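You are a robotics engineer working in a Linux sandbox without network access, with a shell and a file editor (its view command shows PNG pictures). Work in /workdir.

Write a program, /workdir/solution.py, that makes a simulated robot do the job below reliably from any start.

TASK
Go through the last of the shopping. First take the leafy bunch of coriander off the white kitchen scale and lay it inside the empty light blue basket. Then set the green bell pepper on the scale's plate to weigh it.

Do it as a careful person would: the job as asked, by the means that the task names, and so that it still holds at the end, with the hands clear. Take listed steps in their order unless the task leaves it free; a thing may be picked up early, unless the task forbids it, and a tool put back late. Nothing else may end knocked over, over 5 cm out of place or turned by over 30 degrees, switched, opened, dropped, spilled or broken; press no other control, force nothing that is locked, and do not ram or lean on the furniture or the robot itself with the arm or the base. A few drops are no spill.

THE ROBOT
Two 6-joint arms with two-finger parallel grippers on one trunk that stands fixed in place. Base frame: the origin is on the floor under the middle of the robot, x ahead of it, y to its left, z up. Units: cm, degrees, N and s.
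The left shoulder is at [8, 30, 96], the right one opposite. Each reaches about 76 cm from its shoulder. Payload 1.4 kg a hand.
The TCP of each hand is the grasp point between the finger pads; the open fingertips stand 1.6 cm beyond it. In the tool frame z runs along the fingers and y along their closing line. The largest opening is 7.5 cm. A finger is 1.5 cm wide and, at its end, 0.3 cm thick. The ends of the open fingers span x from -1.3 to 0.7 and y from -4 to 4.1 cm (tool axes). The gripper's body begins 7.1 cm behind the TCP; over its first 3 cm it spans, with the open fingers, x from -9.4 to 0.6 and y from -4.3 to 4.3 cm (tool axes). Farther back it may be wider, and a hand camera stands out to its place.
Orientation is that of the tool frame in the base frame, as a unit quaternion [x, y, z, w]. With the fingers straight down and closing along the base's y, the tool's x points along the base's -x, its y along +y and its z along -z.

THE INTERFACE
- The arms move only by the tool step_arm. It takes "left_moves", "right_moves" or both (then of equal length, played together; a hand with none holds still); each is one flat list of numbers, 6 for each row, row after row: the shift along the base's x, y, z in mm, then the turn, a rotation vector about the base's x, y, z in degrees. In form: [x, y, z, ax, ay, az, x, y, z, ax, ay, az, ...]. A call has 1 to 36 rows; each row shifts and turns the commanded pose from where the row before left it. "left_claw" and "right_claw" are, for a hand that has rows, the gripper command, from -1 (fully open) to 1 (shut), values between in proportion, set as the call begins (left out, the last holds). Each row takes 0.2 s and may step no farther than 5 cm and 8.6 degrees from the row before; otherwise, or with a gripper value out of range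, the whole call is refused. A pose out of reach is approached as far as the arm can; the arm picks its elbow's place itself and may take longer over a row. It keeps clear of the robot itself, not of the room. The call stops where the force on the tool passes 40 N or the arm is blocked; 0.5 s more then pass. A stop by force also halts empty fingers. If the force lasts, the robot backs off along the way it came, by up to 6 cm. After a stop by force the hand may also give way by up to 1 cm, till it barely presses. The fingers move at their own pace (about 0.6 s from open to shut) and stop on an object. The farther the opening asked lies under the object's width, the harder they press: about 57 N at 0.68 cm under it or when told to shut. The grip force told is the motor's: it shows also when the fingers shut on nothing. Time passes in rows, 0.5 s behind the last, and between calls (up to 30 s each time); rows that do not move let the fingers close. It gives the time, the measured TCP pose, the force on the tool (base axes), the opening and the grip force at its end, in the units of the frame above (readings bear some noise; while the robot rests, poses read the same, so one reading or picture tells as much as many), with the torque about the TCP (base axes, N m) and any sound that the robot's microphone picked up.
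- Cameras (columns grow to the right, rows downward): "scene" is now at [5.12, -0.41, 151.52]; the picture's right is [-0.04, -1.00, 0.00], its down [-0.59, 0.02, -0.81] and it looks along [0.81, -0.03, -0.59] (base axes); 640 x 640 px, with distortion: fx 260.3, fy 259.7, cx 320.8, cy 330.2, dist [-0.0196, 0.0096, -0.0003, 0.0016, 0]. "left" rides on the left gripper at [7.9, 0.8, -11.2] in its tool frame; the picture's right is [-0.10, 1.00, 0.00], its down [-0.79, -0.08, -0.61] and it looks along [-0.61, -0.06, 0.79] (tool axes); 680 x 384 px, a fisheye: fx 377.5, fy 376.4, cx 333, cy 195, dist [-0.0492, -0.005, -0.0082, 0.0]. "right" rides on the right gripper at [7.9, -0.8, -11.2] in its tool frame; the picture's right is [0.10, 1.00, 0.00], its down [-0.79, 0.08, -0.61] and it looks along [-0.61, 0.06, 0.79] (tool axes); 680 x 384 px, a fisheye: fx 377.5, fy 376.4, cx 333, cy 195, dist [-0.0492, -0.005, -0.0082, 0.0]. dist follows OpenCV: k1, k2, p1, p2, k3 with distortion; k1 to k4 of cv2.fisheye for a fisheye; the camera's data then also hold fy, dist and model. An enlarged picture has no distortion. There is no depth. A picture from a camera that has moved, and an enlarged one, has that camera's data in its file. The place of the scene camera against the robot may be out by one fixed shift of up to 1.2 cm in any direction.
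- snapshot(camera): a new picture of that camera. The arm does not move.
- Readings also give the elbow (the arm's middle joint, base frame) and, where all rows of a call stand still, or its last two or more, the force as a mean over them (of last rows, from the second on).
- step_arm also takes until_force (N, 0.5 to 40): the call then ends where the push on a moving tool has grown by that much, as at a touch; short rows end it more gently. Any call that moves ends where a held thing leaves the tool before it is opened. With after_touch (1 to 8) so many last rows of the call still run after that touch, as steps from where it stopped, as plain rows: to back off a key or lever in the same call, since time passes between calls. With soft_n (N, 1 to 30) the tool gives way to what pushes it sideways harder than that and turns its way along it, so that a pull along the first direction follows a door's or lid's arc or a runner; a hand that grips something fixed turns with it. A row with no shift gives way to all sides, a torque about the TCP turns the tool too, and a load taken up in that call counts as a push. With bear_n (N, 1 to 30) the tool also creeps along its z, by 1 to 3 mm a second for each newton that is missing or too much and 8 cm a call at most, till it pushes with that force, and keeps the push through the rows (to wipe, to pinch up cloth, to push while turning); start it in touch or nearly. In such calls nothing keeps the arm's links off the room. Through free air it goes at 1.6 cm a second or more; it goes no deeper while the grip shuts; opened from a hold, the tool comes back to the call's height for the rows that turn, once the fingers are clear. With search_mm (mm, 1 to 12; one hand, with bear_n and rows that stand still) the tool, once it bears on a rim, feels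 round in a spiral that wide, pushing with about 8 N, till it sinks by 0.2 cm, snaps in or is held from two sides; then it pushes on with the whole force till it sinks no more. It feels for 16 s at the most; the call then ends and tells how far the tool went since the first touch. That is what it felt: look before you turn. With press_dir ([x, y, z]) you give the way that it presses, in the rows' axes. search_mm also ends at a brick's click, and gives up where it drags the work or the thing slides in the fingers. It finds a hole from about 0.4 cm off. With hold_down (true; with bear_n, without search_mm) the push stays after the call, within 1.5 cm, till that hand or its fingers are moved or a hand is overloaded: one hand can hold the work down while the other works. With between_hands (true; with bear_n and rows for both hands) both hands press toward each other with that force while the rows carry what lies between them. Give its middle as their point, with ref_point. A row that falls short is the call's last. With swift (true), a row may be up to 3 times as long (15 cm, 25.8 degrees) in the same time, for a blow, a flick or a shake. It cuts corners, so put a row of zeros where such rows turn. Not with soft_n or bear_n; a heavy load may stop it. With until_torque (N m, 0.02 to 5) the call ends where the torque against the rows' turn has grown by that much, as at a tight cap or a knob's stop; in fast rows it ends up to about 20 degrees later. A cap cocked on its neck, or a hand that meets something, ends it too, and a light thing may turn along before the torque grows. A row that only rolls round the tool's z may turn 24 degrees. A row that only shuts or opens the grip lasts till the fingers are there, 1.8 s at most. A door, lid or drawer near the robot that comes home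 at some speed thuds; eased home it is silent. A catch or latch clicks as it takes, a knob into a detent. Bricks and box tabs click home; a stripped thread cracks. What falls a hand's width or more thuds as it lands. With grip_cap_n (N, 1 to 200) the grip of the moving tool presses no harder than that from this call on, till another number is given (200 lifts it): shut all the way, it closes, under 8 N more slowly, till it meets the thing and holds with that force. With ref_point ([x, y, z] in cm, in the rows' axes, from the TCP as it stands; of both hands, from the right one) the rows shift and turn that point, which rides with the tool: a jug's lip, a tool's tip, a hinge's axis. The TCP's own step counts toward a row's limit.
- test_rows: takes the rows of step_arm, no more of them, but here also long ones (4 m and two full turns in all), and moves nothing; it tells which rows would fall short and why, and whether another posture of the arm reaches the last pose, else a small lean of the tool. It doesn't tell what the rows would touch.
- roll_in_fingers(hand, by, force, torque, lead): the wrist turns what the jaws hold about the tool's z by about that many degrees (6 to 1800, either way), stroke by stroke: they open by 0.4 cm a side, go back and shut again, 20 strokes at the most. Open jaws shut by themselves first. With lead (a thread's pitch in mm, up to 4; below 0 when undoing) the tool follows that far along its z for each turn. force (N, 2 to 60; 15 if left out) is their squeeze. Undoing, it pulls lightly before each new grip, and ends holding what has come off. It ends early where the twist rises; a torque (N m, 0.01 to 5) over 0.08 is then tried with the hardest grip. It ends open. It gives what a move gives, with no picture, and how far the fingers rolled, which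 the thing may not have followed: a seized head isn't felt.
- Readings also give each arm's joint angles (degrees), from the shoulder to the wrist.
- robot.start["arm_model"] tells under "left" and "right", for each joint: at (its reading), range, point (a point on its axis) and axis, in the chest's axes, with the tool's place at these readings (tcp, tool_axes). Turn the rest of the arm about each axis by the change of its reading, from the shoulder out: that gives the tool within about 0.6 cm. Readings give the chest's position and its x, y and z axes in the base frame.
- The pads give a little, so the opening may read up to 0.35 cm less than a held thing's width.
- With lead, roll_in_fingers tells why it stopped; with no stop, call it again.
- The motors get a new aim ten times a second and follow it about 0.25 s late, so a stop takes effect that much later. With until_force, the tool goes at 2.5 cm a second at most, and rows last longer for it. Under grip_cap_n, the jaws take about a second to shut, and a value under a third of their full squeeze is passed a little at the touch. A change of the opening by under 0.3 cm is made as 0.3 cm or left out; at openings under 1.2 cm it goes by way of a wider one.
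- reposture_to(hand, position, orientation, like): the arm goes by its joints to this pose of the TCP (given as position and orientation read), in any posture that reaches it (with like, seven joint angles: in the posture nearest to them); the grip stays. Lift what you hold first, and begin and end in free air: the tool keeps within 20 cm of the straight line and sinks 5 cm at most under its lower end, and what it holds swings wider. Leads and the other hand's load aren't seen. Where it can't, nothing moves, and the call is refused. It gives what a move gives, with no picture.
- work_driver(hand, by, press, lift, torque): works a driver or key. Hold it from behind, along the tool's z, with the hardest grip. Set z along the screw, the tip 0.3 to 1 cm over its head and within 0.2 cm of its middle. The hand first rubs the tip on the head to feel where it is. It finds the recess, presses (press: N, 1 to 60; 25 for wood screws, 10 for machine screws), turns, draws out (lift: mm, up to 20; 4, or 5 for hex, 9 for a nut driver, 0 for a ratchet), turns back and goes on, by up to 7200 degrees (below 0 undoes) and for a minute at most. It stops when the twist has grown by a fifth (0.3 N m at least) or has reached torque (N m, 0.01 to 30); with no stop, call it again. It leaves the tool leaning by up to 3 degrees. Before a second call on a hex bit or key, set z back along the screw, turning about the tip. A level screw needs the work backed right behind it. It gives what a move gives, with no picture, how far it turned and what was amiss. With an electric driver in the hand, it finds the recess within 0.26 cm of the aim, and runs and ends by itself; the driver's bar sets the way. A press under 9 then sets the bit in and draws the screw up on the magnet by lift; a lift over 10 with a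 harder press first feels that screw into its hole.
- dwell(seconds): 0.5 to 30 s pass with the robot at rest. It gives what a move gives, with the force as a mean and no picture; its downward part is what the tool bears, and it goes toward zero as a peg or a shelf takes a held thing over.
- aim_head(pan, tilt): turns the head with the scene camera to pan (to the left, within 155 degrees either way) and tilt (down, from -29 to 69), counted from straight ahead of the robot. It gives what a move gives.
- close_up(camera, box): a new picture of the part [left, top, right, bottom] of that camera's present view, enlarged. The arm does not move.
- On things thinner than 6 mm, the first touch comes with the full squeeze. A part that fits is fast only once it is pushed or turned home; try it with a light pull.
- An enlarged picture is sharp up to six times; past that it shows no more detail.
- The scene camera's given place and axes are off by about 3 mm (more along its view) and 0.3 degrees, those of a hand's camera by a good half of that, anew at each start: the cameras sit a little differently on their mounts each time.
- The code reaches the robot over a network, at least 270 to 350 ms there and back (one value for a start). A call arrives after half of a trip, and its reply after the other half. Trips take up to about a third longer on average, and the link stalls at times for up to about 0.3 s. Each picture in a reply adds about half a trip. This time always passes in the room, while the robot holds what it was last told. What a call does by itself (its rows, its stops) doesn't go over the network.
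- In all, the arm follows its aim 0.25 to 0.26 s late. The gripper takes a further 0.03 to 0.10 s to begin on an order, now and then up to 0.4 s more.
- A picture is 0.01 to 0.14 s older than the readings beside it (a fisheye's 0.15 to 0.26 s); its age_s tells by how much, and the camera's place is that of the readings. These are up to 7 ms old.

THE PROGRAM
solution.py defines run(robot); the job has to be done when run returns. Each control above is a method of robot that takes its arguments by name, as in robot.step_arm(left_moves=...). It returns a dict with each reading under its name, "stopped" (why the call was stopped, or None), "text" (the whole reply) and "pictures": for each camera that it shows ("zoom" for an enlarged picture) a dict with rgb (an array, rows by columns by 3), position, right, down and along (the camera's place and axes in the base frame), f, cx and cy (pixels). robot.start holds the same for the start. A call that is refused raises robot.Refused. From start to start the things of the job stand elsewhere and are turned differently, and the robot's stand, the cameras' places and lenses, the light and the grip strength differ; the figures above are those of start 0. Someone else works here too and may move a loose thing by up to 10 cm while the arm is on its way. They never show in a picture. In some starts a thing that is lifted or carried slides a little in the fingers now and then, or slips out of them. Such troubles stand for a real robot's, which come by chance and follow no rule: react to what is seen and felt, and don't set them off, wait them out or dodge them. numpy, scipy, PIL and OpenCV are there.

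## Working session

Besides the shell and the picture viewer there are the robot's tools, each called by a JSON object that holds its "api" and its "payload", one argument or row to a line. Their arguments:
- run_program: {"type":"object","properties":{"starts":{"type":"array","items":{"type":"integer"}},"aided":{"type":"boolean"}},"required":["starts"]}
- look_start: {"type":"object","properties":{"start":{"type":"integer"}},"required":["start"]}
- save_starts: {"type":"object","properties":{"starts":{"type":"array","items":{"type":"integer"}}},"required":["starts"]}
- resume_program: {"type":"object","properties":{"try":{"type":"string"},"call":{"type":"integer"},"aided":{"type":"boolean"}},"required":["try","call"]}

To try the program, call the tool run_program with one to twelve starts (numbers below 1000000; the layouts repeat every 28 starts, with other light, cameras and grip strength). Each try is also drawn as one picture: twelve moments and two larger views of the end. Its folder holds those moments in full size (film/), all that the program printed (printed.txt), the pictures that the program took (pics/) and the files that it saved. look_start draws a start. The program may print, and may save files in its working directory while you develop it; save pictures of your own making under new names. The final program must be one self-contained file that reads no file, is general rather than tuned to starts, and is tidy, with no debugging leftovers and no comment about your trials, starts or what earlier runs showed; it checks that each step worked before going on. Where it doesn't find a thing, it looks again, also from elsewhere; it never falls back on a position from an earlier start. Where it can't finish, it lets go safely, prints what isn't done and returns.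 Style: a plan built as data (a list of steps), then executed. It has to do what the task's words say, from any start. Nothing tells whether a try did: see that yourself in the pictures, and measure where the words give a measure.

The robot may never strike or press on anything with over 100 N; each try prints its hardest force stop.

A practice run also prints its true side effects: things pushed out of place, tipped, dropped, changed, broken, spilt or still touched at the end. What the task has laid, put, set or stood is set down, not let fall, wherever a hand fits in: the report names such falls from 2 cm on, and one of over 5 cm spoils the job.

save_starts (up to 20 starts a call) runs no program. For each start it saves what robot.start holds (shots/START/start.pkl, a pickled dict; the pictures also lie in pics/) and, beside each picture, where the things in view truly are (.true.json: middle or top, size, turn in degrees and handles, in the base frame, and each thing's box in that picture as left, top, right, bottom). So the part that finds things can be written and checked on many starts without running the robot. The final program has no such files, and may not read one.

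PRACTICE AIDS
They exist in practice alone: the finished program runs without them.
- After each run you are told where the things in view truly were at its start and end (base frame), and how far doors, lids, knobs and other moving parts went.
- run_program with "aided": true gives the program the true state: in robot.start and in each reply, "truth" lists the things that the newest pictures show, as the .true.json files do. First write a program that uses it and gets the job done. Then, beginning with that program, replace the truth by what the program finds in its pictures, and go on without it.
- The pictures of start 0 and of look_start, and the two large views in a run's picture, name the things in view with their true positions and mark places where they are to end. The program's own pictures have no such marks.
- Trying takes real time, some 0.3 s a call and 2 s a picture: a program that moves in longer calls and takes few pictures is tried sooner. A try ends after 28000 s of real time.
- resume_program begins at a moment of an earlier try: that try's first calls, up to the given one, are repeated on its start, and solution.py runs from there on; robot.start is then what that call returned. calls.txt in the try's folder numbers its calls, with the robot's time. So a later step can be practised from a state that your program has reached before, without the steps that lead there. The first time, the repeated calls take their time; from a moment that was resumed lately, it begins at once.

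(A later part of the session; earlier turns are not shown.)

View /workdir/view/a.png

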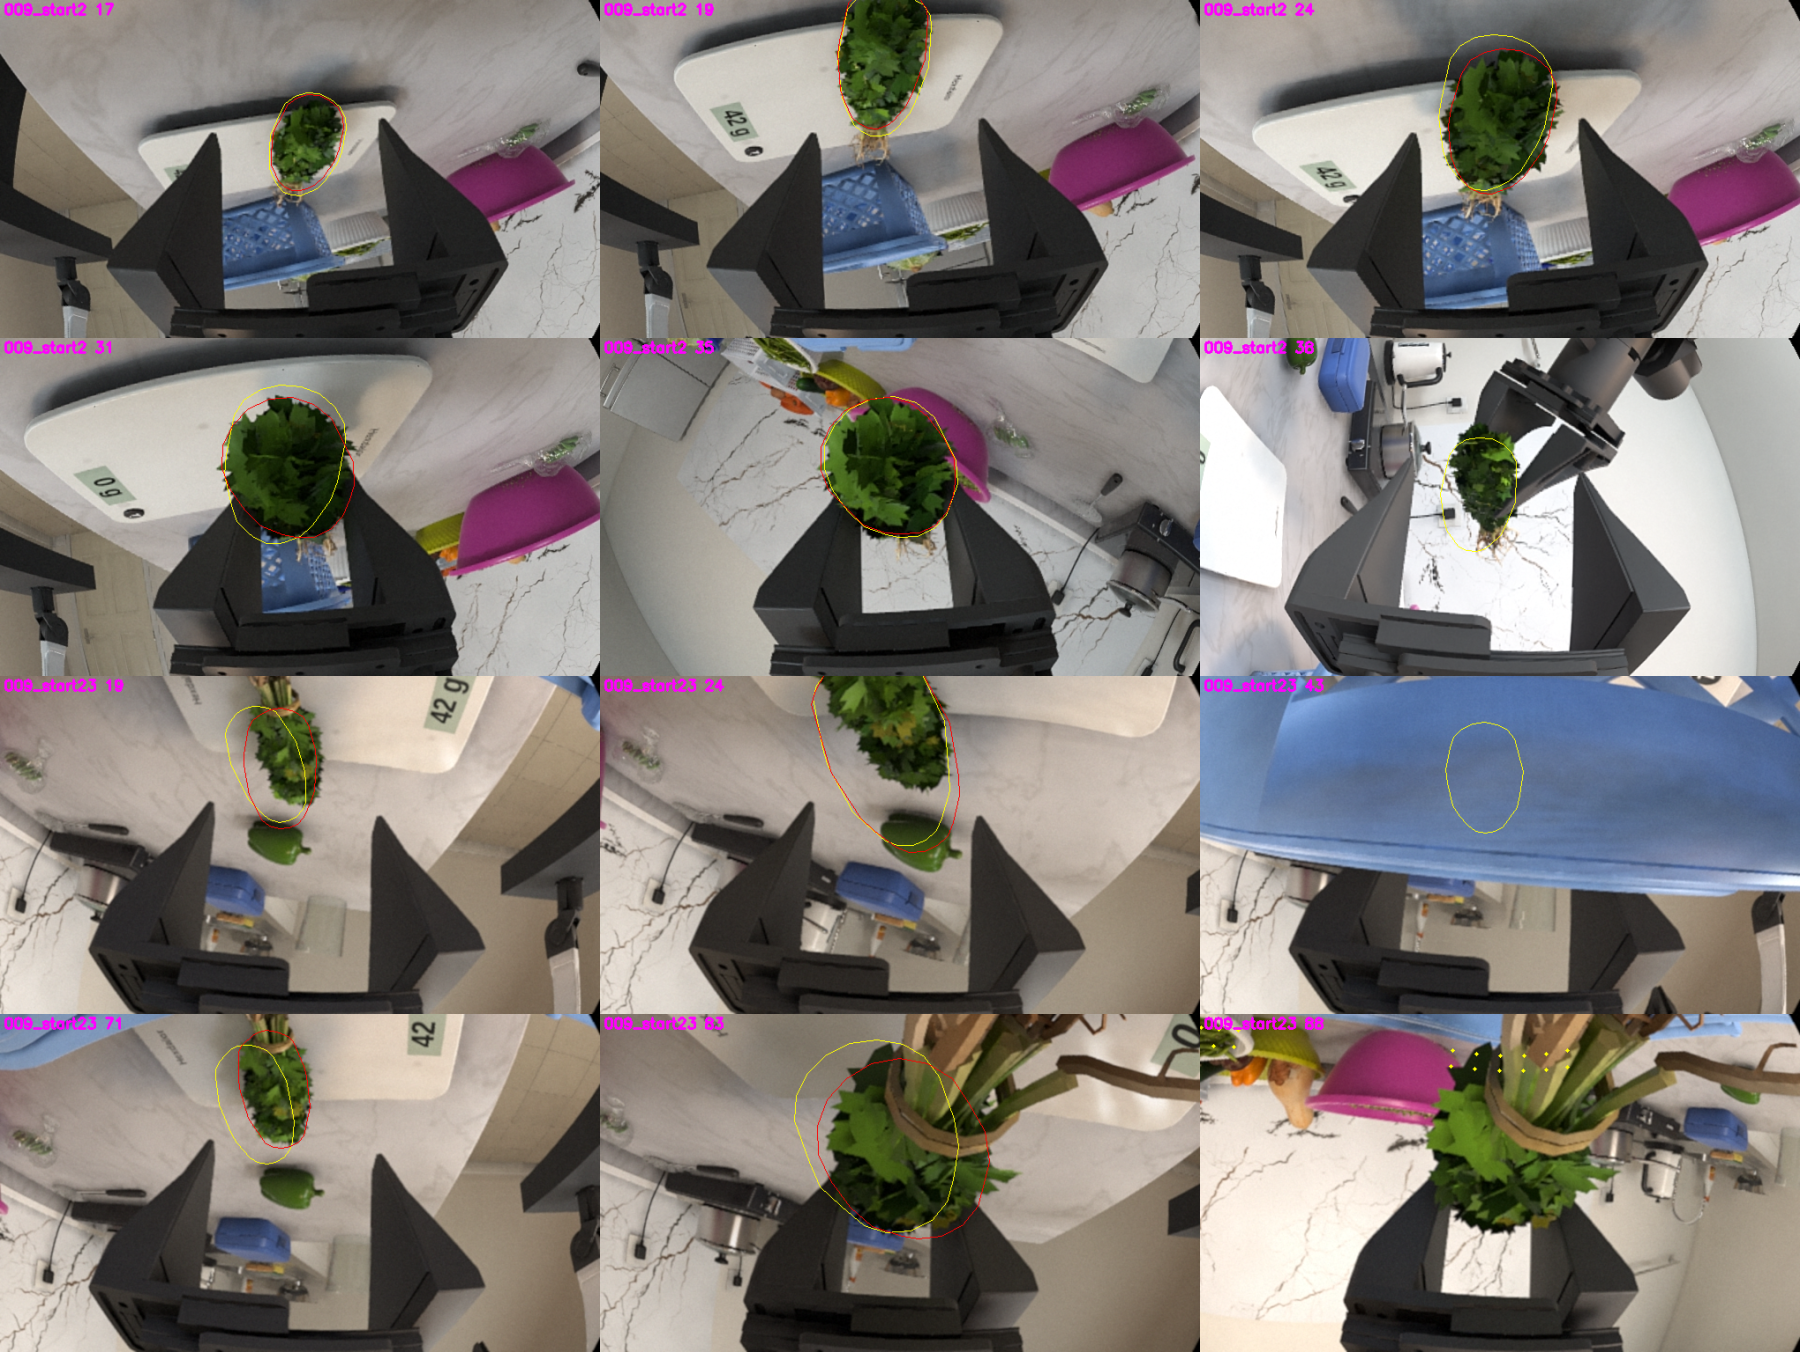

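```bash
cd /workdir && ls && wc -l src/*.py && cat src/a_head.py src/b_arm.py src/c_things.py
```

```text
__pycache__
build.py
chk_lift.py
core.py
dev.py
feas.py
feas2.py
feas3.py
fitpep.py
grid.py
hv.py
kin0.py
layouts.py
lg.sh
lib0.py
mont.py
old
ovl.py
pics
pl.py
rect.py
runs
shots
solution.py
src
start0
summ.py
t2.py
t3.py
t4.py
tpep.py
tplan.py
tsee.py
tway.py
view
vw.py
   57 src/a_head.py
  101 src/b_arm.py
  144 src/c_things.py
  198 src/d_plan.py
   79 src/d_way.py
  235 src/e_see.py
  170 src/f_robot.py
  188 src/g_job.py
 1172 total
"""Lay the coriander from the kitchen scale in the light blue basket, then set the pepper on the scale.

The head camera finds the things by colour and known shape, a search over arm postures picks a
grip that suits both the pick and the place, and the hand's camera guides the last centimetres.
Units are cm, degrees and N in the base frame; a pose is a pair (position, rotation matrix).
"""
from dataclasses import dataclass, field, replace

import cv2
import numpy as np
from scipy.optimize import least_squares, minimize
from scipy.spatial.transform import Rotation

X, Y, Z = np.eye(3)


class Setback(Exception):
    """An attempt went wrong in a way that a fresh look and another attempt may mend."""


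def turn(axis, degrees):
    """Rotation matrices about one unit axis, for one angle or an array of angles."""
    k = np.cross(np.eye(3), axis)
    a = np.radians(degrees)[..., None, None]
    return np.eye(3) + np.sin(a) * k + (1 - np.cos(a)) * (k @ k)


def apply(rotation, vector):
    return (rotation @ np.asarray(vector, float)[..., None])[..., 0]


def spread(pose, points):
    """Points given in the frame of a pose (or of many poses), in the base frame."""
    return pose[0][..., None, :] + points @ np.swapaxes(pose[1], -1, -2)


def over(value, limit):
    return np.maximum(value - limit, 0)


def length(vector):
    return np.sqrt((vector * vector).sum(-1))


def unit(vector):
    return vector / length(vector)[..., None]


def wrapped(degrees, period=360):
    return (degrees + period / 2) % period - period / 2


def resample(values, along, at):
    """Rows of values, which lie at the distances along, interpolated at other distances."""
    return np.stack([np.interp(at, along, column) for column in values.T], -1)


# ---------------------------------------------------------------- the robot's arms

HANDS = {"left": 1, "right": -1}
OTHER = {"left": "right", "right": "left"}
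UPPER_ARM, FOREARM, FOREARM_KINK, WRIST = 26.4, 25.22, 13.76, 7.4
WRIST_TO_TCP = np.array([4.4, 0, 16.63])
CAMERA, CAMERA_AXIS = np.array([7.9, 0, -11.2]), np.array([-0.61, 0, 0.79])
OPEN = 7.5
DOWN = turn(Y, 180)
# A posture is (swing, shoulder, elbow, wrist pitch, wrist yaw, roll).
LOWEST = np.array([-100, -40, 22, -80, -70, -113])
HIGHEST = np.array([100, 95, 155, 85, 70, 113])

# Balls (x, y, z, radius) that cover a finger, from its inner face out, and the rest of the hand.
FINGER = np.array([
    [0.25, 0.2, 1.35, 0.25], [-0.85, 0.2, 1.35, 0.25], [0.2, 0.45, 0, 0.5], [-1.9, 0.45, 0, 0.5],
    [-0.1, 0.8, -2, 0.85], [-3.4, 0.8, -2, 0.8], [-0.5, 1.2, -4, 1.2], [-3, 1.2, -4, 1.2],
    [-5.6, 1.1, -4.2, 1.1], [-0.6, 2.2, -6.3, 1.3], [-3.2, 2.2, -6.3, 1.3], [-5.8, 2.2, -6.4, 1.3],
    [-8.3, 2.3, -6.5, 1.3]])
PALM = np.array([[x, y, -8.2, 1.3] for x in (-8.3, -4.4, -0.5) for y in (-3.2, 0, 3.2)])
HOUSING = np.array([
    [-4.4, 0, -11.5, 3.1], [-4.4, 0, -14.5, 3.1], [-4.4, 0, -17.5, 3.5], [-8, 1, -10.8, 1.7],
    [-8, -1, -10.8, 1.7], [0, 0, -12.5, 0.7], [1.8, 0, -12.4, 0.7], [3.6, 0, -12.4, 0.8], [5.4, 0, -12.3, 0.8],
    [8.6, 0.8, -12.2, 1.6], [8.6, -0.8, -12.2, 1.6]])
TIPS = slice(0, 8)
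IN_SIGHT = slice(0, 2 * len(FINGER) + len(PALM))
HAND = slice(0, IN_SIGHT.stop + len(HOUSING))


def arm_root(hand):
    return np.array([6.0, 30.0 * HANDS[hand], 96.0])


def arm_frame(hand, posture):
    """The tool's pose and the joints (shoulder, elbow, wrist, wrist motor) for postures."""
    swing, shoulder, elbow, pitch, yaw, roll = np.moveaxis(np.asarray(posture, float), -1, 0)
    plane = turn(Z, swing)
    wrist = plane @ turn(Y, shoulder + elbow + pitch - 180)
    joints = [arm_root(hand) + 2 * plane[..., 0]]
    joints.append(joints[-1] + UPPER_ARM * (plane @ turn(Y, shoulder))[..., 2])
    joints.append(joints[-1] + FOREARM * (plane @ turn(Y, shoulder + elbow - FOREARM_KINK))[..., 2])
    centre = joints[-1] - WRIST * wrist[..., 2]
    rotation = wrist @ turn(X, yaw) @ DOWN @ turn(Z, roll)
    return (centre + rotation @ WRIST_TO_TCP, rotation), joints + [centre + 4.5 * wrist[..., 0]]


def pose_of(hand, posture):
    return arm_frame(hand, posture)[0]


def posture_of(hand, pose):
    """The posture for tool poses, and how many cm the arm could still stretch (below 0: out of reach)."""
    position, rotation = pose
    centre = position - rotation @ WRIST_TO_TCP - arm_root(hand)
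    swing = np.degrees(np.arctan2(centre[..., 1], centre[..., 0]))
    tool = turn(Z, -swing) @ rotation
    tilt = np.arctan2(tool[..., 0, 2], -tool[..., 2, 2])
    yaw = np.arcsin(np.clip(tool[..., 1, 2], -1, 1))
    unrolled = np.stack([-np.cos(tilt), 0 * tilt, -np.sin(tilt)], -1)
    roll = np.arctan2(-(unrolled * tool[..., 1]).sum(-1), (unrolled * tool[..., 0]).sum(-1))
    out = length(centre[..., :2]) - 2 - WRIST * np.sin(tilt)
    up = centre[..., 2] + WRIST * np.cos(tilt)
    span = np.hypot(out, up)
    bend = np.arccos(np.clip((span ** 2 - UPPER_ARM ** 2 - FOREARM ** 2) / (2 * UPPER_ARM * FOREARM), -1, 1))
    shoulder = np.arctan2(out, up) - np.arctan2(FOREARM * np.sin(bend), UPPER_ARM + FOREARM * np.cos(bend))
    elbow = bend + np.radians(FOREARM_KINK)
    angles = np.degrees(np.stack([shoulder, elbow, np.pi - tilt - shoulder - elbow, yaw, roll], -1))
    return np.concatenate([swing[..., None], angles], -1), UPPER_ARM + FOREARM - span


def beyond_limits(posture, spare=0.0):
    return over(posture, HIGHEST - spare) + over(-posture, -LOWEST - spare)


def nearest_posture(hand, pose):
    """The posture that reaches the pose's position with the tool leaning outward no more than it must."""
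    position, rotation = pose
    outward = (position - arm_root(hand)) * [1, 1, 0]
    leans = np.arange(0, 70, 0.5)
    postures, slack = posture_of(hand, (position, turn(np.cross(outward, Z) / length(outward), leans) @ rotation))
    cost = beyond_limits(postures).sum(-1) + 10 * over(0, slack) + 0.01 * leans
    return np.clip(postures[np.argmin(cost)], LOWEST, HIGHEST)


def hand_balls(gap):
    """Balls that cover a hand, in the tool frame, the fingertips first."""
    finger = FINGER + [0, gap / 2, 0, 0]
    fingers = np.stack([finger, finger * [1, -1, 1, 1]], 1).reshape(-1, 4)
    return np.vstack([fingers, PALM, HOUSING])


def arm_balls(hand, posture, gap):
    """Centres and radii of balls that cover the hand and its arm."""
    pose, (shoulder, elbow, wrist, motor) = arm_frame(hand, posture)
    balls = hand_balls(gap)
    links = ([motor] + [wrist + (elbow - wrist) * k / 5 for k in range(6)]
             + [elbow + (shoulder - elbow) * k / 4 for k in range(1, 5)])
    radii = np.r_[balls[:, 3], 3.8, 5, np.full(len(links) - 2, 4.5)]
    return np.concatenate([spread(pose, balls[:, :3]), np.stack(links, -2)], -2), radii


# ---------------------------------------------------------------- the things

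COUNTER = 86.0
SCALE_HEIGHT, BASKET_HEIGHT, BASKET_FLOOR = 1.8, 13.0, 0.4
BASKET_HALF = np.array([10.8, 6.9])
SCALE_HALF = np.array([11.0, 8.5])
PLATE_MIDDLE = np.array([1.8, 0, SCALE_HEIGHT])
TARE_BUTTON = np.array([-8.6, -5.5, SCALE_HEIGHT])


def rings(*sections):
    """Points on circles round the x axis, each given as (x, radius)."""
    a = np.linspace(0, 2 * np.pi, 16, endpoint=False)
    return np.vstack([np.c_[np.full(len(a), x), r * np.cos(a), r * np.sin(a)] for x, r in sections])


def rounded_rectangle(half_length, half_width, radius, z):
    a = np.radians(np.arange(7.5, 360, 15))
    corners = np.sign(np.c_[np.cos(a), np.sin(a)]) * [half_length - radius, half_width - radius]
    return np.c_[corners + radius * np.c_[np.cos(a), np.sin(a)], np.full(len(a), z)]


def rectangle_distance(points, half_length, half_width, radius=0.0):
    """Signed distance in x and y to a rounded rectangle, below 0 inside."""
    u, v = np.abs(points[..., 0]) - half_length + radius, np.abs(points[..., 1]) - half_width + radius
    return np.hypot(over(u, 0), over(v, 0)) + np.minimum(np.maximum(u, v), 0) - radius


def ball_distance(points, balls):
    """From each point to the nearest of some balls (centres, radii)."""
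    centres, radii = balls
    squares = ((points ** 2).sum(-1)[..., None] + (centres ** 2).sum(-1)[..., None, :]
               - 2 * points @ np.swapaxes(centres, -1, -2))
    return (np.sqrt(over(squares, 0)) - radii).min(-1)


@dataclass(eq=False)
class Kind:
    """What a thing looks like, in its own frame: x runs along it, toward the roots or the stalk."""
    name: str
    outline: np.ndarray            # points whose hull is its coloured part
    balls: np.ndarray = None       # balls (x, y, z, radius) that cover it
    height: float = 0.0            # of its frame over what it lies on
    width: float = 0.0             # between the fingers
    hold: tuple = (0.0, 0.0)       # the stretch along it that may be gripped
    squeeze: float = 0.0
    roll: float = 0.0              # by how much it may be rolled and still lie quiet
    headroom: float = 0.0          # how high it is carried
    sway: float = 3.0              # by how much a close look may correct the way it points


CORIANDER = Kind(
    "coriander", rings((-9.7, 0.9), (-8.8, 2.1), (-5.5, 2.6), (-1.5, 2.5), (1.3, 1.9), (2.2, 1.1)),
    np.array([[-7.9, 0, 0, 1.8], [-5, 0, 0, 1.8], [-2, 0, 0, 1.8], [1, 0, 0, 1.5], [3.5, 0, 0, 1.2],
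              [6, 0, 0, 1.3], [8.4, 0, 0, 1.3]]),
    height=1.8, width=4.0, hold=(-6.0, 4.0), squeeze=25, roll=360, headroom=BASKET_HEIGHT + 4, sway=6)
PEPPER = Kind(
    "pepper",
    rings((-4.2, 1.3), (-3.85, 1.75), (-0.9, 2.6), (1, 2.7), (2.2, 2.45), (3.15, 1.8), (4.6, 0.1)) @ turn(Y, 10.5),
    np.array([[-2.2, 0, 0, 2.3], [-0.4, 0, 0, 2.6], [1.3, 0, 0, 2.6]]),
    height=2.6, width=5.4, hold=(-0.8, 1.0), squeeze=25, roll=10, headroom=5, sway=1.5)
BASKET = Kind(
    "basket", np.vstack([rounded_rectangle(14.7, 10.4, 5, z) for z in (12.1, BASKET_HEIGHT)]
                        + [rounded_rectangle(11.2, 7.3, 1.7, 0.2)]))
SCALE = Kind("scale", np.vstack([rounded_rectangle(*SCALE_HALF, 2, z) for z in (0, SCALE_HEIGHT)]))


@dataclass(eq=False)
class Thing:
    kind: Kind
    centre: np.ndarray
    yaw: float
    pitch: float = 0.0

    @classmethod
    def held(cls, kind, pose, grip):
        """The thing that a tool at a pose holds; a grip is the thing's pose in the tool frame."""
        x, y, z = pose[1] @ grip[1][:, 0]
        return cls(kind, pose[0] + pose[1] @ grip[0], np.degrees(np.arctan2(y, x)), -np.degrees(np.arcsin(z)))

    @property
    def pose(self):
        return self.centre, turn(Z, self.yaw) @ turn(Y, self.pitch)

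    def local(self, points):
        return (points - self.centre) @ self.pose[1]

    def point(self, local):
        return self.centre + apply(self.pose[1], local)

    def outline(self):
        return spread(self.pose, self.kind.outline)

    def balls(self):
        return spread(self.pose, self.kind.balls[:, :3]), self.kind.balls[:, 3]

    def distance(self, points):
        """From points to the thing's surface; of the scale, only the button counts."""
        p = self.local(points)
        if self.kind is BASKET:
            rise = np.clip(p[..., 2] / BASKET_HEIGHT, 0, 1)
            side = rectangle_distance(p, 10.95 + 2 * rise, 7.05 + 1.9 * rise, 1.8 + 1.3 * rise)
            wall = np.hypot(side, over(p[..., 2], BASKET_HEIGHT - 0.2)) - 0.2
            rim = np.hypot(side - 1.3, p[..., 2] - BASKET_HEIGHT + 0.6) - 0.7
            return np.minimum(wall, rim)
        if self.kind is SCALE:
            return length(p - TARE_BUTTON) - 1.5
        ends = self.kind.balls[[0, -1], 0]
        p[..., 0] -= np.clip(p[..., 0], *ends)
        return length(p) - self.kind.balls[:, 3].max()


@dataclass(eq=False)
class Room:
    """What is known of the counter: its height, the things on it, and balls that cover an arm in the way."""
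    things: dict = field(default_factory=dict)
    level: float = COUNTER
    arm: tuple = None

    def having(self, thing):
        return replace(self, things={**self.things, thing.kind: thing}) if thing else self

    def lacking(self, kind):
        return replace(self, things={key: thing for key, thing in self.things.items() if key is not kind})

    def aligned(self, seen):
        """The whole room shifted so that one thing lies where a hand's camera sees it."""
        shift = seen.centre - self.things[seen.kind].centre
        things = {kind: replace(thing, centre=thing.centre + shift) for kind, thing in self.things.items()}
        return Room(things, self.level + shift[2], self.arm and (self.arm[0] + shift, self.arm[1])).having(seen)

    def ground(self, points):
        """Height of what lies under points: the counter, the scale or the basket's floor."""
        rise = np.zeros(points.shape[:-1])
        for kind, half, top in ((SCALE, SCALE_HALF + 0.5, SCALE_HEIGHT), (BASKET, BASKET_HALF, BASKET_FLOOR)):
            if kind in self.things:
                rise = np.maximum(rise, top - over(rectangle_distance(self.things[kind].local(points), *half), 0))
        return self.level + rise

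    def clearance(self, points):
        """From points to the nearest thing that must not be touched."""
        gaps = [thing.distance(points) for thing in self.things.values()]
        return np.min(gaps + [ball_distance(points, self.arm) if self.arm else np.full(points.shape[:-1], 50)], 0)
```

```bash
cd /workdir && cat src/d_plan.py src/d_way.py
```

```text
# ---------------------------------------------------------------- choosing grips

LET_GO = 1.8                             # by how much the fingers open to let go
STANDOFF = 6.0                           # from how far the hand closes in on a thing, and backs off
CLEAR_HEIGHT = BASKET_HEIGHT + 3         # over this, nothing stands in the way
HANDOVER_COST = 4.0
LAY_RANGES = [(-1, 1), (-1, 1), (-1, 1), (-180, 180), (-20, 20)]
UPRIGHT_LAY_RANGES = LAY_RANGES[:3] + [(-60, 60), (-20, 20)]
MEETING_RANGES = [(-8, 15), (-25, 25), (15, 35), (-200, 200), (-25, 25), (-130, 130), (-130, 130)]


def search(cost, ranges, near=None, count=3000):
    """The least cost within the ranges and its values: random tries, of which ever fewer are improved on."""
    random, step = np.random.default_rng(0), 0.12
    low, high = np.array(ranges, float).T
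    if near is not None:
        low, high = np.clip([near - 0.06 * (high - low), near + 0.06 * (high - low)], low, high)
        count, step = count // 4, 0.3
    best = random.uniform(low, high, (count, len(low)))
    best_cost = cost(*best.T)
    for chains in (48, 24, 12, 6, 3, 1):
        keep = np.argsort(best_cost)[:chains]
        best, best_cost = best[keep], best_cost[keep]
        for _ in range(5):
            shape = (chains, count // 7 // chains + 1, len(low))
            moves = random.normal(size=shape) * (random.random(shape) < 3.5 / len(low))
            moves *= (high - low) * step * np.exp(0.7 * random.normal(size=shape[:2] + (1,)))
            moves[:, 0] = 0
            tries = np.clip(best[:, None] + moves, low, high)
            costs = cost(*tries.reshape(-1, len(low)).T).reshape(shape[:2])
            best, best_cost = tries[np.arange(chains), costs.argmin(1)], costs.min(1)
        step *= 0.65
    return best_cost[0], best[0]


def posture_cost(room, hand, pose, gap):
    """How ill an arm stands at tool poses, near its limits or near things, and the balls that cover it there."""
    posture, slack = posture_of(hand, pose)
    strain = ((beyond_limits(posture) ** 2).sum(-1) + (over(np.abs(posture[..., 5]), 103) / 8) ** 2
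              + (over(posture[..., 3], 80) / 6) ** 2 + (posture[..., 4] / 50) ** 2
              + (over(1.5, slack) / 1.2) ** 2 + 60 * over(0.3, slack))
    centres, radii = arm_balls(hand, posture, gap)
    clear = (room.clearance(centres) - radii).min(-1)
    above = (centres[..., 2] - room.ground(centres) - radii)[..., TIPS.stop:].min(-1)
    nearest = np.minimum(clear, above + 0.5)
    return strain + over(2.8, nearest) ** 2 + 20 * over(1, nearest) + (over(5, clear) / 3) ** 2, (centres, radii)


def sight_cost(room, pose, thing):
    """How nearly other things hide a thing's green part from the cameras of tools at poses."""
    camera = pose[0] + pose[1] @ CAMERA
    ends = spread(thing.pose, np.outer([thing.kind.outline[:, 0].min() + 2, 0], X))
    line = np.concatenate([ends + k * (camera[..., None, :] - ends) for k in np.linspace(0.3, 0.9, 7)], -2)
    return over(2.5, room.lacking(thing.kind).clearance(line).min(-1)) ** 2


def tip_height(room, pose, gap):
    """How high the lower fingertip is over what lies under it."""
    tips = hand_balls(gap)[TIPS]
    centres = spread(pose, tips[:, :3])
    return (centres[..., 2] - tips[:, 3] - room.ground(centres)).min(-1)


def backed_off(pose, distance):
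    """A pose drawn back between the fingers' own line and straight up, square to their closing line."""
    position, rotation = pose
    return position + distance * unit(Z - rotation[..., 2, 1, None] * rotation[..., 1] - rotation[..., 2]), rotation


def grip_ranges(kind):
    return [(-30, 30), (-65, 65), (-45, 45), kind.hold]


def grip_cost(skew, lean, bank, along):
    return (skew / 15) ** 2 + (lean / 35) ** 2 + (bank / 20) ** 2 + (along / 5) ** 2


def pick_pose(room, thing, facing, skew, lean, bank, along):
    """The tool's pose to grip a thing, the grip, and by how much the ground keeps the tool back.

    The tool faces either end, is skewed about the vertical, leans along the thing and banks round it.
    """
    centre, lying = thing.pose
    rotation = turn(Z, skew) @ lying @ turn(Z, facing) @ turn(X, bank) @ turn(Y, lean) @ DOWN
    core = centre + np.asarray(along)[..., None] * lying[..., 0]
    lacking = 0.35 - tip_height(room, (core, rotation), OPEN)
    back = np.maximum(lacking / np.maximum(-rotation[..., 2, 2], 0.2), -0.3)
    position = core - back[..., None] * rotation[..., 2]
    inverse = np.swapaxes(rotation, -1, -2)
    return (position, rotation), (apply(inverse, centre - position), inverse @ lying), back


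def pick_cost(room, hand, thing, facing, *values):
    pose, grip, back = pick_pose(room, thing, facing, *values)
    cost = posture_cost(room.lacking(thing.kind), hand, pose, OPEN)[0] + (over(back, 0.4) / 0.4) ** 2
    return cost + sight_cost(room, backed_off(pose, STANDOFF), thing), pose, grip


def in_basket(room, kind, u, v, w):
    """A site gives a spot, a yaw and their cost for u, v and w between -1 and 1."""
    basket = room.things[BASKET]
    spot, yaw = np.stack([3 * u, 4 * v, 0 * u], -1), 180 * (w > 0) + 70 * (np.abs(w) - 0.5)
    outside = rectangle_distance(spread((spot, turn(Z, yaw)), kind.balls[:, :3]), *BASKET_HALF) + kind.balls[:, 3]
    return basket.point(spot), basket.yaw + yaw, 0.5 * (u ** 2 + v ** 2) + 15 * over(outside, 0).max(-1)


def on_plate(room, kind, u, v, w):
    spot = room.things[SCALE].point(PLATE_MIDDLE + np.stack([2 * u, 2 * v, 0 * u], -1))
    return spot, 200 * w, 4 * (u ** 2 + v ** 2)


def lay_cost(room, hand, kind, grip, site, u, v, w, roll, slope):
    """The cost of laying a gripped thing on a site, and the tool's pose to let go at."""
    room = room.lacking(kind)
    spot, yaw, cost = site(room, kind, u, v, w)
    spot[..., 2] = room.ground(spot) + kind.height
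    lying = turn(Z, yaw) @ turn(Y, slope) @ turn(X, roll)
    rotation = lying @ np.swapaxes(grip[1], -1, -2)
    position = spot - apply(rotation, grip[0])
    centres, radii = spread((spot, lying), kind.balls[:, :3]), kind.balls[:, 3]
    fall = np.maximum((room.ground(centres) + radii - centres[..., 2]).max(-1),
                      0.2 - tip_height(room, (position, rotation), kind.width + LET_GO))
    pose = position + fall[..., None] * Z, rotation
    clear = (room.clearance(centres + fall[..., None, None] * Z) - radii).min(-1)
    return (cost + posture_cost(room, hand, pose, kind.width + LET_GO)[0] + (fall / 0.8) ** 2 + 10 * over(fall, 1.6)
            + (roll / kind.roll) ** 2 + (slope / 10) ** 2 + (over(1.2, clear) / 0.5) ** 2), pose


def meeting_cost(room, giver, kind, grip, taking, x, y, z, yaw, pitch, roll, bank):
    """The cost of passing a gripped thing on, high over the scale, and the giving tool's pose."""
    room, taker, (facing, lean, along) = room.lacking(kind), OTHER[giver], taking
    offered = Thing(kind, room.things[SCALE].centre + np.stack([x, y, z], -1), yaw, pitch)
    rotation = offered.pose[1] @ turn(X, roll) @ np.swapaxes(grip[1], -1, -2)
    given = offered.centre - apply(rotation, grip[0]), rotation
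    taken = pick_pose(room, offered, facing, 0, lean, bank, along)[0]
    cost, hands = (pitch / 20) ** 2 + ((z - 15) / 15) ** 2 + (over(0, x) / 8) ** 2 + (y / 25) ** 2, []
    for hand, pose in ((giver, given), (taker, taken)):
        for distance in (0, STANDOFF):
            standing, (centres, radii) = posture_cost(room, hand, backed_off(pose, distance), OPEN)
            lowest = (centres[..., 2] - radii)[..., HAND].min(-1)
            cost = cost + (standing + over(room.level + CLEAR_HEIGHT, lowest) ** 2) / 2
            hands.append((centres[..., HAND, :], radii[HAND]))
    apart = [(ball_distance(hands[i][0], hands[k]) - hands[i][1]).min(-1) for i, k in ((0, 2), (1, 2), (0, 3))]
    return cost + over(4.5, np.min(apart, 0)) ** 2, given


def takings(room, hand, kind, site):
    """The two grips (facing, lean, along), near either end, with which a hand would best lay a thing; with costs."""
    options = []
    for facing in (0, 180):
        def laying(lean, along, *values):
            grip = pick_pose(Room(level=-100), Thing(kind, np.zeros(3), 0), facing, 0, lean, 0, along)[1]
            return lay_cost(room, hand, kind, grip, site, *values)[0] + grip_cost(0, lean, 0, along)
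        for stretch in ((kind.hold[0], -2.5), (0.5, kind.hold[1])):
            cost, values = search(laying, [(-45, 45), stretch] + UPRIGHT_LAY_RANGES)
            options.append((cost + HANDOVER_COST, (facing, *values[:2])))
    return sorted(options)[:2]


def choose_grip(room, kind, site):
    """The hand, its facing and its grip's values that get a thing to a site best, alone or by passing it on."""
    thing, options = room.things[kind], []

    def consider(hand, onward, ranges):
        for facing in (0, 180):
            def total(*values):
                cost, _, grip = pick_cost(room, hand, thing, facing, *values[:4])
                return cost + grip_cost(*values[:4]) + onward(grip, *values[4:])
            cost, values = search(total, grip_ranges(kind) + ranges)
            options.append((cost, hand, facing, tuple(values[:4])))

    for hand in HANDS:
        consider(hand, lambda grip, *values: lay_cost(room, hand, kind, grip, site, *values)[0], UPRIGHT_LAY_RANGES)
    for hand in HANDS:
        if kind is CORIANDER and min(options)[0] > HANDOVER_COST + 2:
            for later, taking in takings(room, OTHER[hand], kind, site):
                if later < min(options)[0]:
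                    consider(hand, lambda grip, *values: later + meeting_cost(room, hand, kind, grip, taking, *values)[0],
                             MEETING_RANGES)
    return min(options)[1:]


def choose_laying(room, hand, kind, grip, site, near=None):
    """The cost, the values and the tool's pose of the best way to lay a gripped thing."""
    cost, values = search(lambda *v: lay_cost(room, hand, kind, grip, site, *v)[0], LAY_RANGES, near)
    return cost, values, lay_cost(room, hand, kind, grip, site, *values)[1]


def choose_meeting(room, giver, kind, grip, site, limit):
    """The giver's pose and the taker's facing and grip values, if passing a thing on costs less than the limit."""
    best = None
    for later, taking in takings(room, OTHER[giver], kind, site) if kind is CORIANDER and limit > HANDOVER_COST else ():
        cost, values = search(lambda *v: meeting_cost(room, giver, kind, grip, taking, *v)[0], MEETING_RANGES)
        if cost + later < limit:
            limit, (facing, lean, along) = cost + later, taking
            best = meeting_cost(room, giver, kind, grip, taking, *values)[1], facing, (0, lean, values[-1], along)
    return best

# ---------------------------------------------------------------- choosing ways

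def look_posture(room, hand, thing, rotation):
    """A posture, with the tool turned nearly as given, from which the hand's camera sees a thing from afar."""
    middle = thing.point(thing.kind.outline.mean(0))
    outward = unit((middle - arm_root(hand)) * [1, 1, 0])

    def pose(lean, *shift):
        leaning = turn(np.cross(outward, Z), lean) @ rotation
        return middle - apply(leaning, np.stack(shift, -1) + CAMERA + 24 * CAMERA_AXIS), leaning

    def cost(lean, *shift):
        at = pose(lean, *shift)
        low = tip_height(room, at, OPEN)
        return (posture_cost(room, hand, at, OPEN)[0] + sight_cost(room, at, thing) + (lean / 10) ** 2
                + (length(np.stack(shift, -1)) / 3) ** 2 + over(2 * thing.kind.height + 2, low) ** 2)

    return nearest_posture(hand, pose(*search(cost, [(-30, 30), (-8, 8), (-8, 8), (-3, 8)], count=700)[1]))


def overview_posture(room, hand, point):
    """A posture, high over everything, from which the hand's camera looks down at a point as steeply as it can."""
    def pose(heading, tilt, roll, distance):
        rotation = turn(Z, heading) @ turn(Y, tilt) @ DOWN @ turn(Z, roll)
        return np.r_[point[:2], COUNTER] - apply(rotation, CAMERA + np.multiply.outer(distance, CAMERA_AXIS)), rotation

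    def cost(*values):
        at = pose(*values)
        standing, (centres, radii) = posture_cost(room, hand, at, OPEN)
        lowest = (centres[..., 2] - radii)[..., HAND].min(-1)
        return standing + over(COUNTER + CLEAR_HEIGHT, lowest) ** 2 + 20 * (at[1] @ CAMERA_AXIS)[..., 2]

    return nearest_posture(hand, pose(*search(cost, [(-180, 180), (0, 70), (-180, 180), (30, 45)])[1]))


def way_clearance(room, hand, postures, gap, load):
    """For each ball of the arm and its load (balls in the tool frame): how far from things, how high over the ground."""
    centres, radii = arm_balls(hand, postures, gap)
    centres = np.concatenate([spread(pose_of(hand, postures), load[:, :3]), centres], -2)
    radii = np.r_[load[:, 3], radii]
    above = centres[..., 2] - room.ground(centres) - radii
    return room.clearance(centres) - radii, above[..., :len(load) + HAND.stop]


def plan_way(room, hand, start, goal, gap, load, headroom):
    """Postures from start to goal: a way over the top, pulled taut but pushed away from things and the ground."""
    count, reach = 36, np.array([0.8, 0.8, 0.6, 0.4, 0.3, 0.25])

    def crowding(postures):
        clear, above = way_clearance(room, hand, postures, gap, load)
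        return ((0.02 * over(5.5, clear) ** 4 + 10 * over(2, clear) ** 2).sum(-1) + (over(2, above) ** 2).sum(-1)
                + over(headroom, above.min(-1)) ** 2 / headroom)

    def cost(flat):
        inner = flat.reshape(-1, 6) / reach
        steps = np.diff(np.vstack([start, inner, goal]) * reach, axis=0)
        near = crowding(inner + 0.01 * np.vstack([np.zeros(6), np.diag(1 / reach)])[:, None])
        slope = (near[1:] - near[0]).T / 0.01 + 2 * stiffness * (steps[:-1] - steps[1:])
        return near[0].sum() + stiffness * (steps ** 2).sum(), slope.ravel()

    def even(way, n):
        along = np.r_[0, np.cumsum(length(np.diff(way, axis=0) * reach) + 1e-6)]
        return resample(way, along, np.linspace(0, along[-1], n)), along[-1]

    def raised(posture):
        position, rotation = pose_of(hand, posture)
        rises = np.linspace(0, over(room.level + CLEAR_HEIGHT + 6, position[2]), 5)
        return [nearest_posture(hand, (position + rise * Z, rotation)) for rise in rises]

    way = np.array([start, *raised(start), *raised(goal)[::-1], goal])
    bounds = np.tile(np.c_[LOWEST * reach, HIGHEST * reach], (count - 2, 1))
    for _ in range(4):
        way, total = even(way, count)
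        stiffness = 12 * count / max(total, 20)
        result = minimize(cost, (way[1:-1] * reach).ravel(), jac=True, method="L-BFGS-B", bounds=bounds,
                          options={"maxiter": 25})
        way[1:-1] = result.x.reshape(-1, 6) / reach
    return even(way, 4 * count)[0]
```

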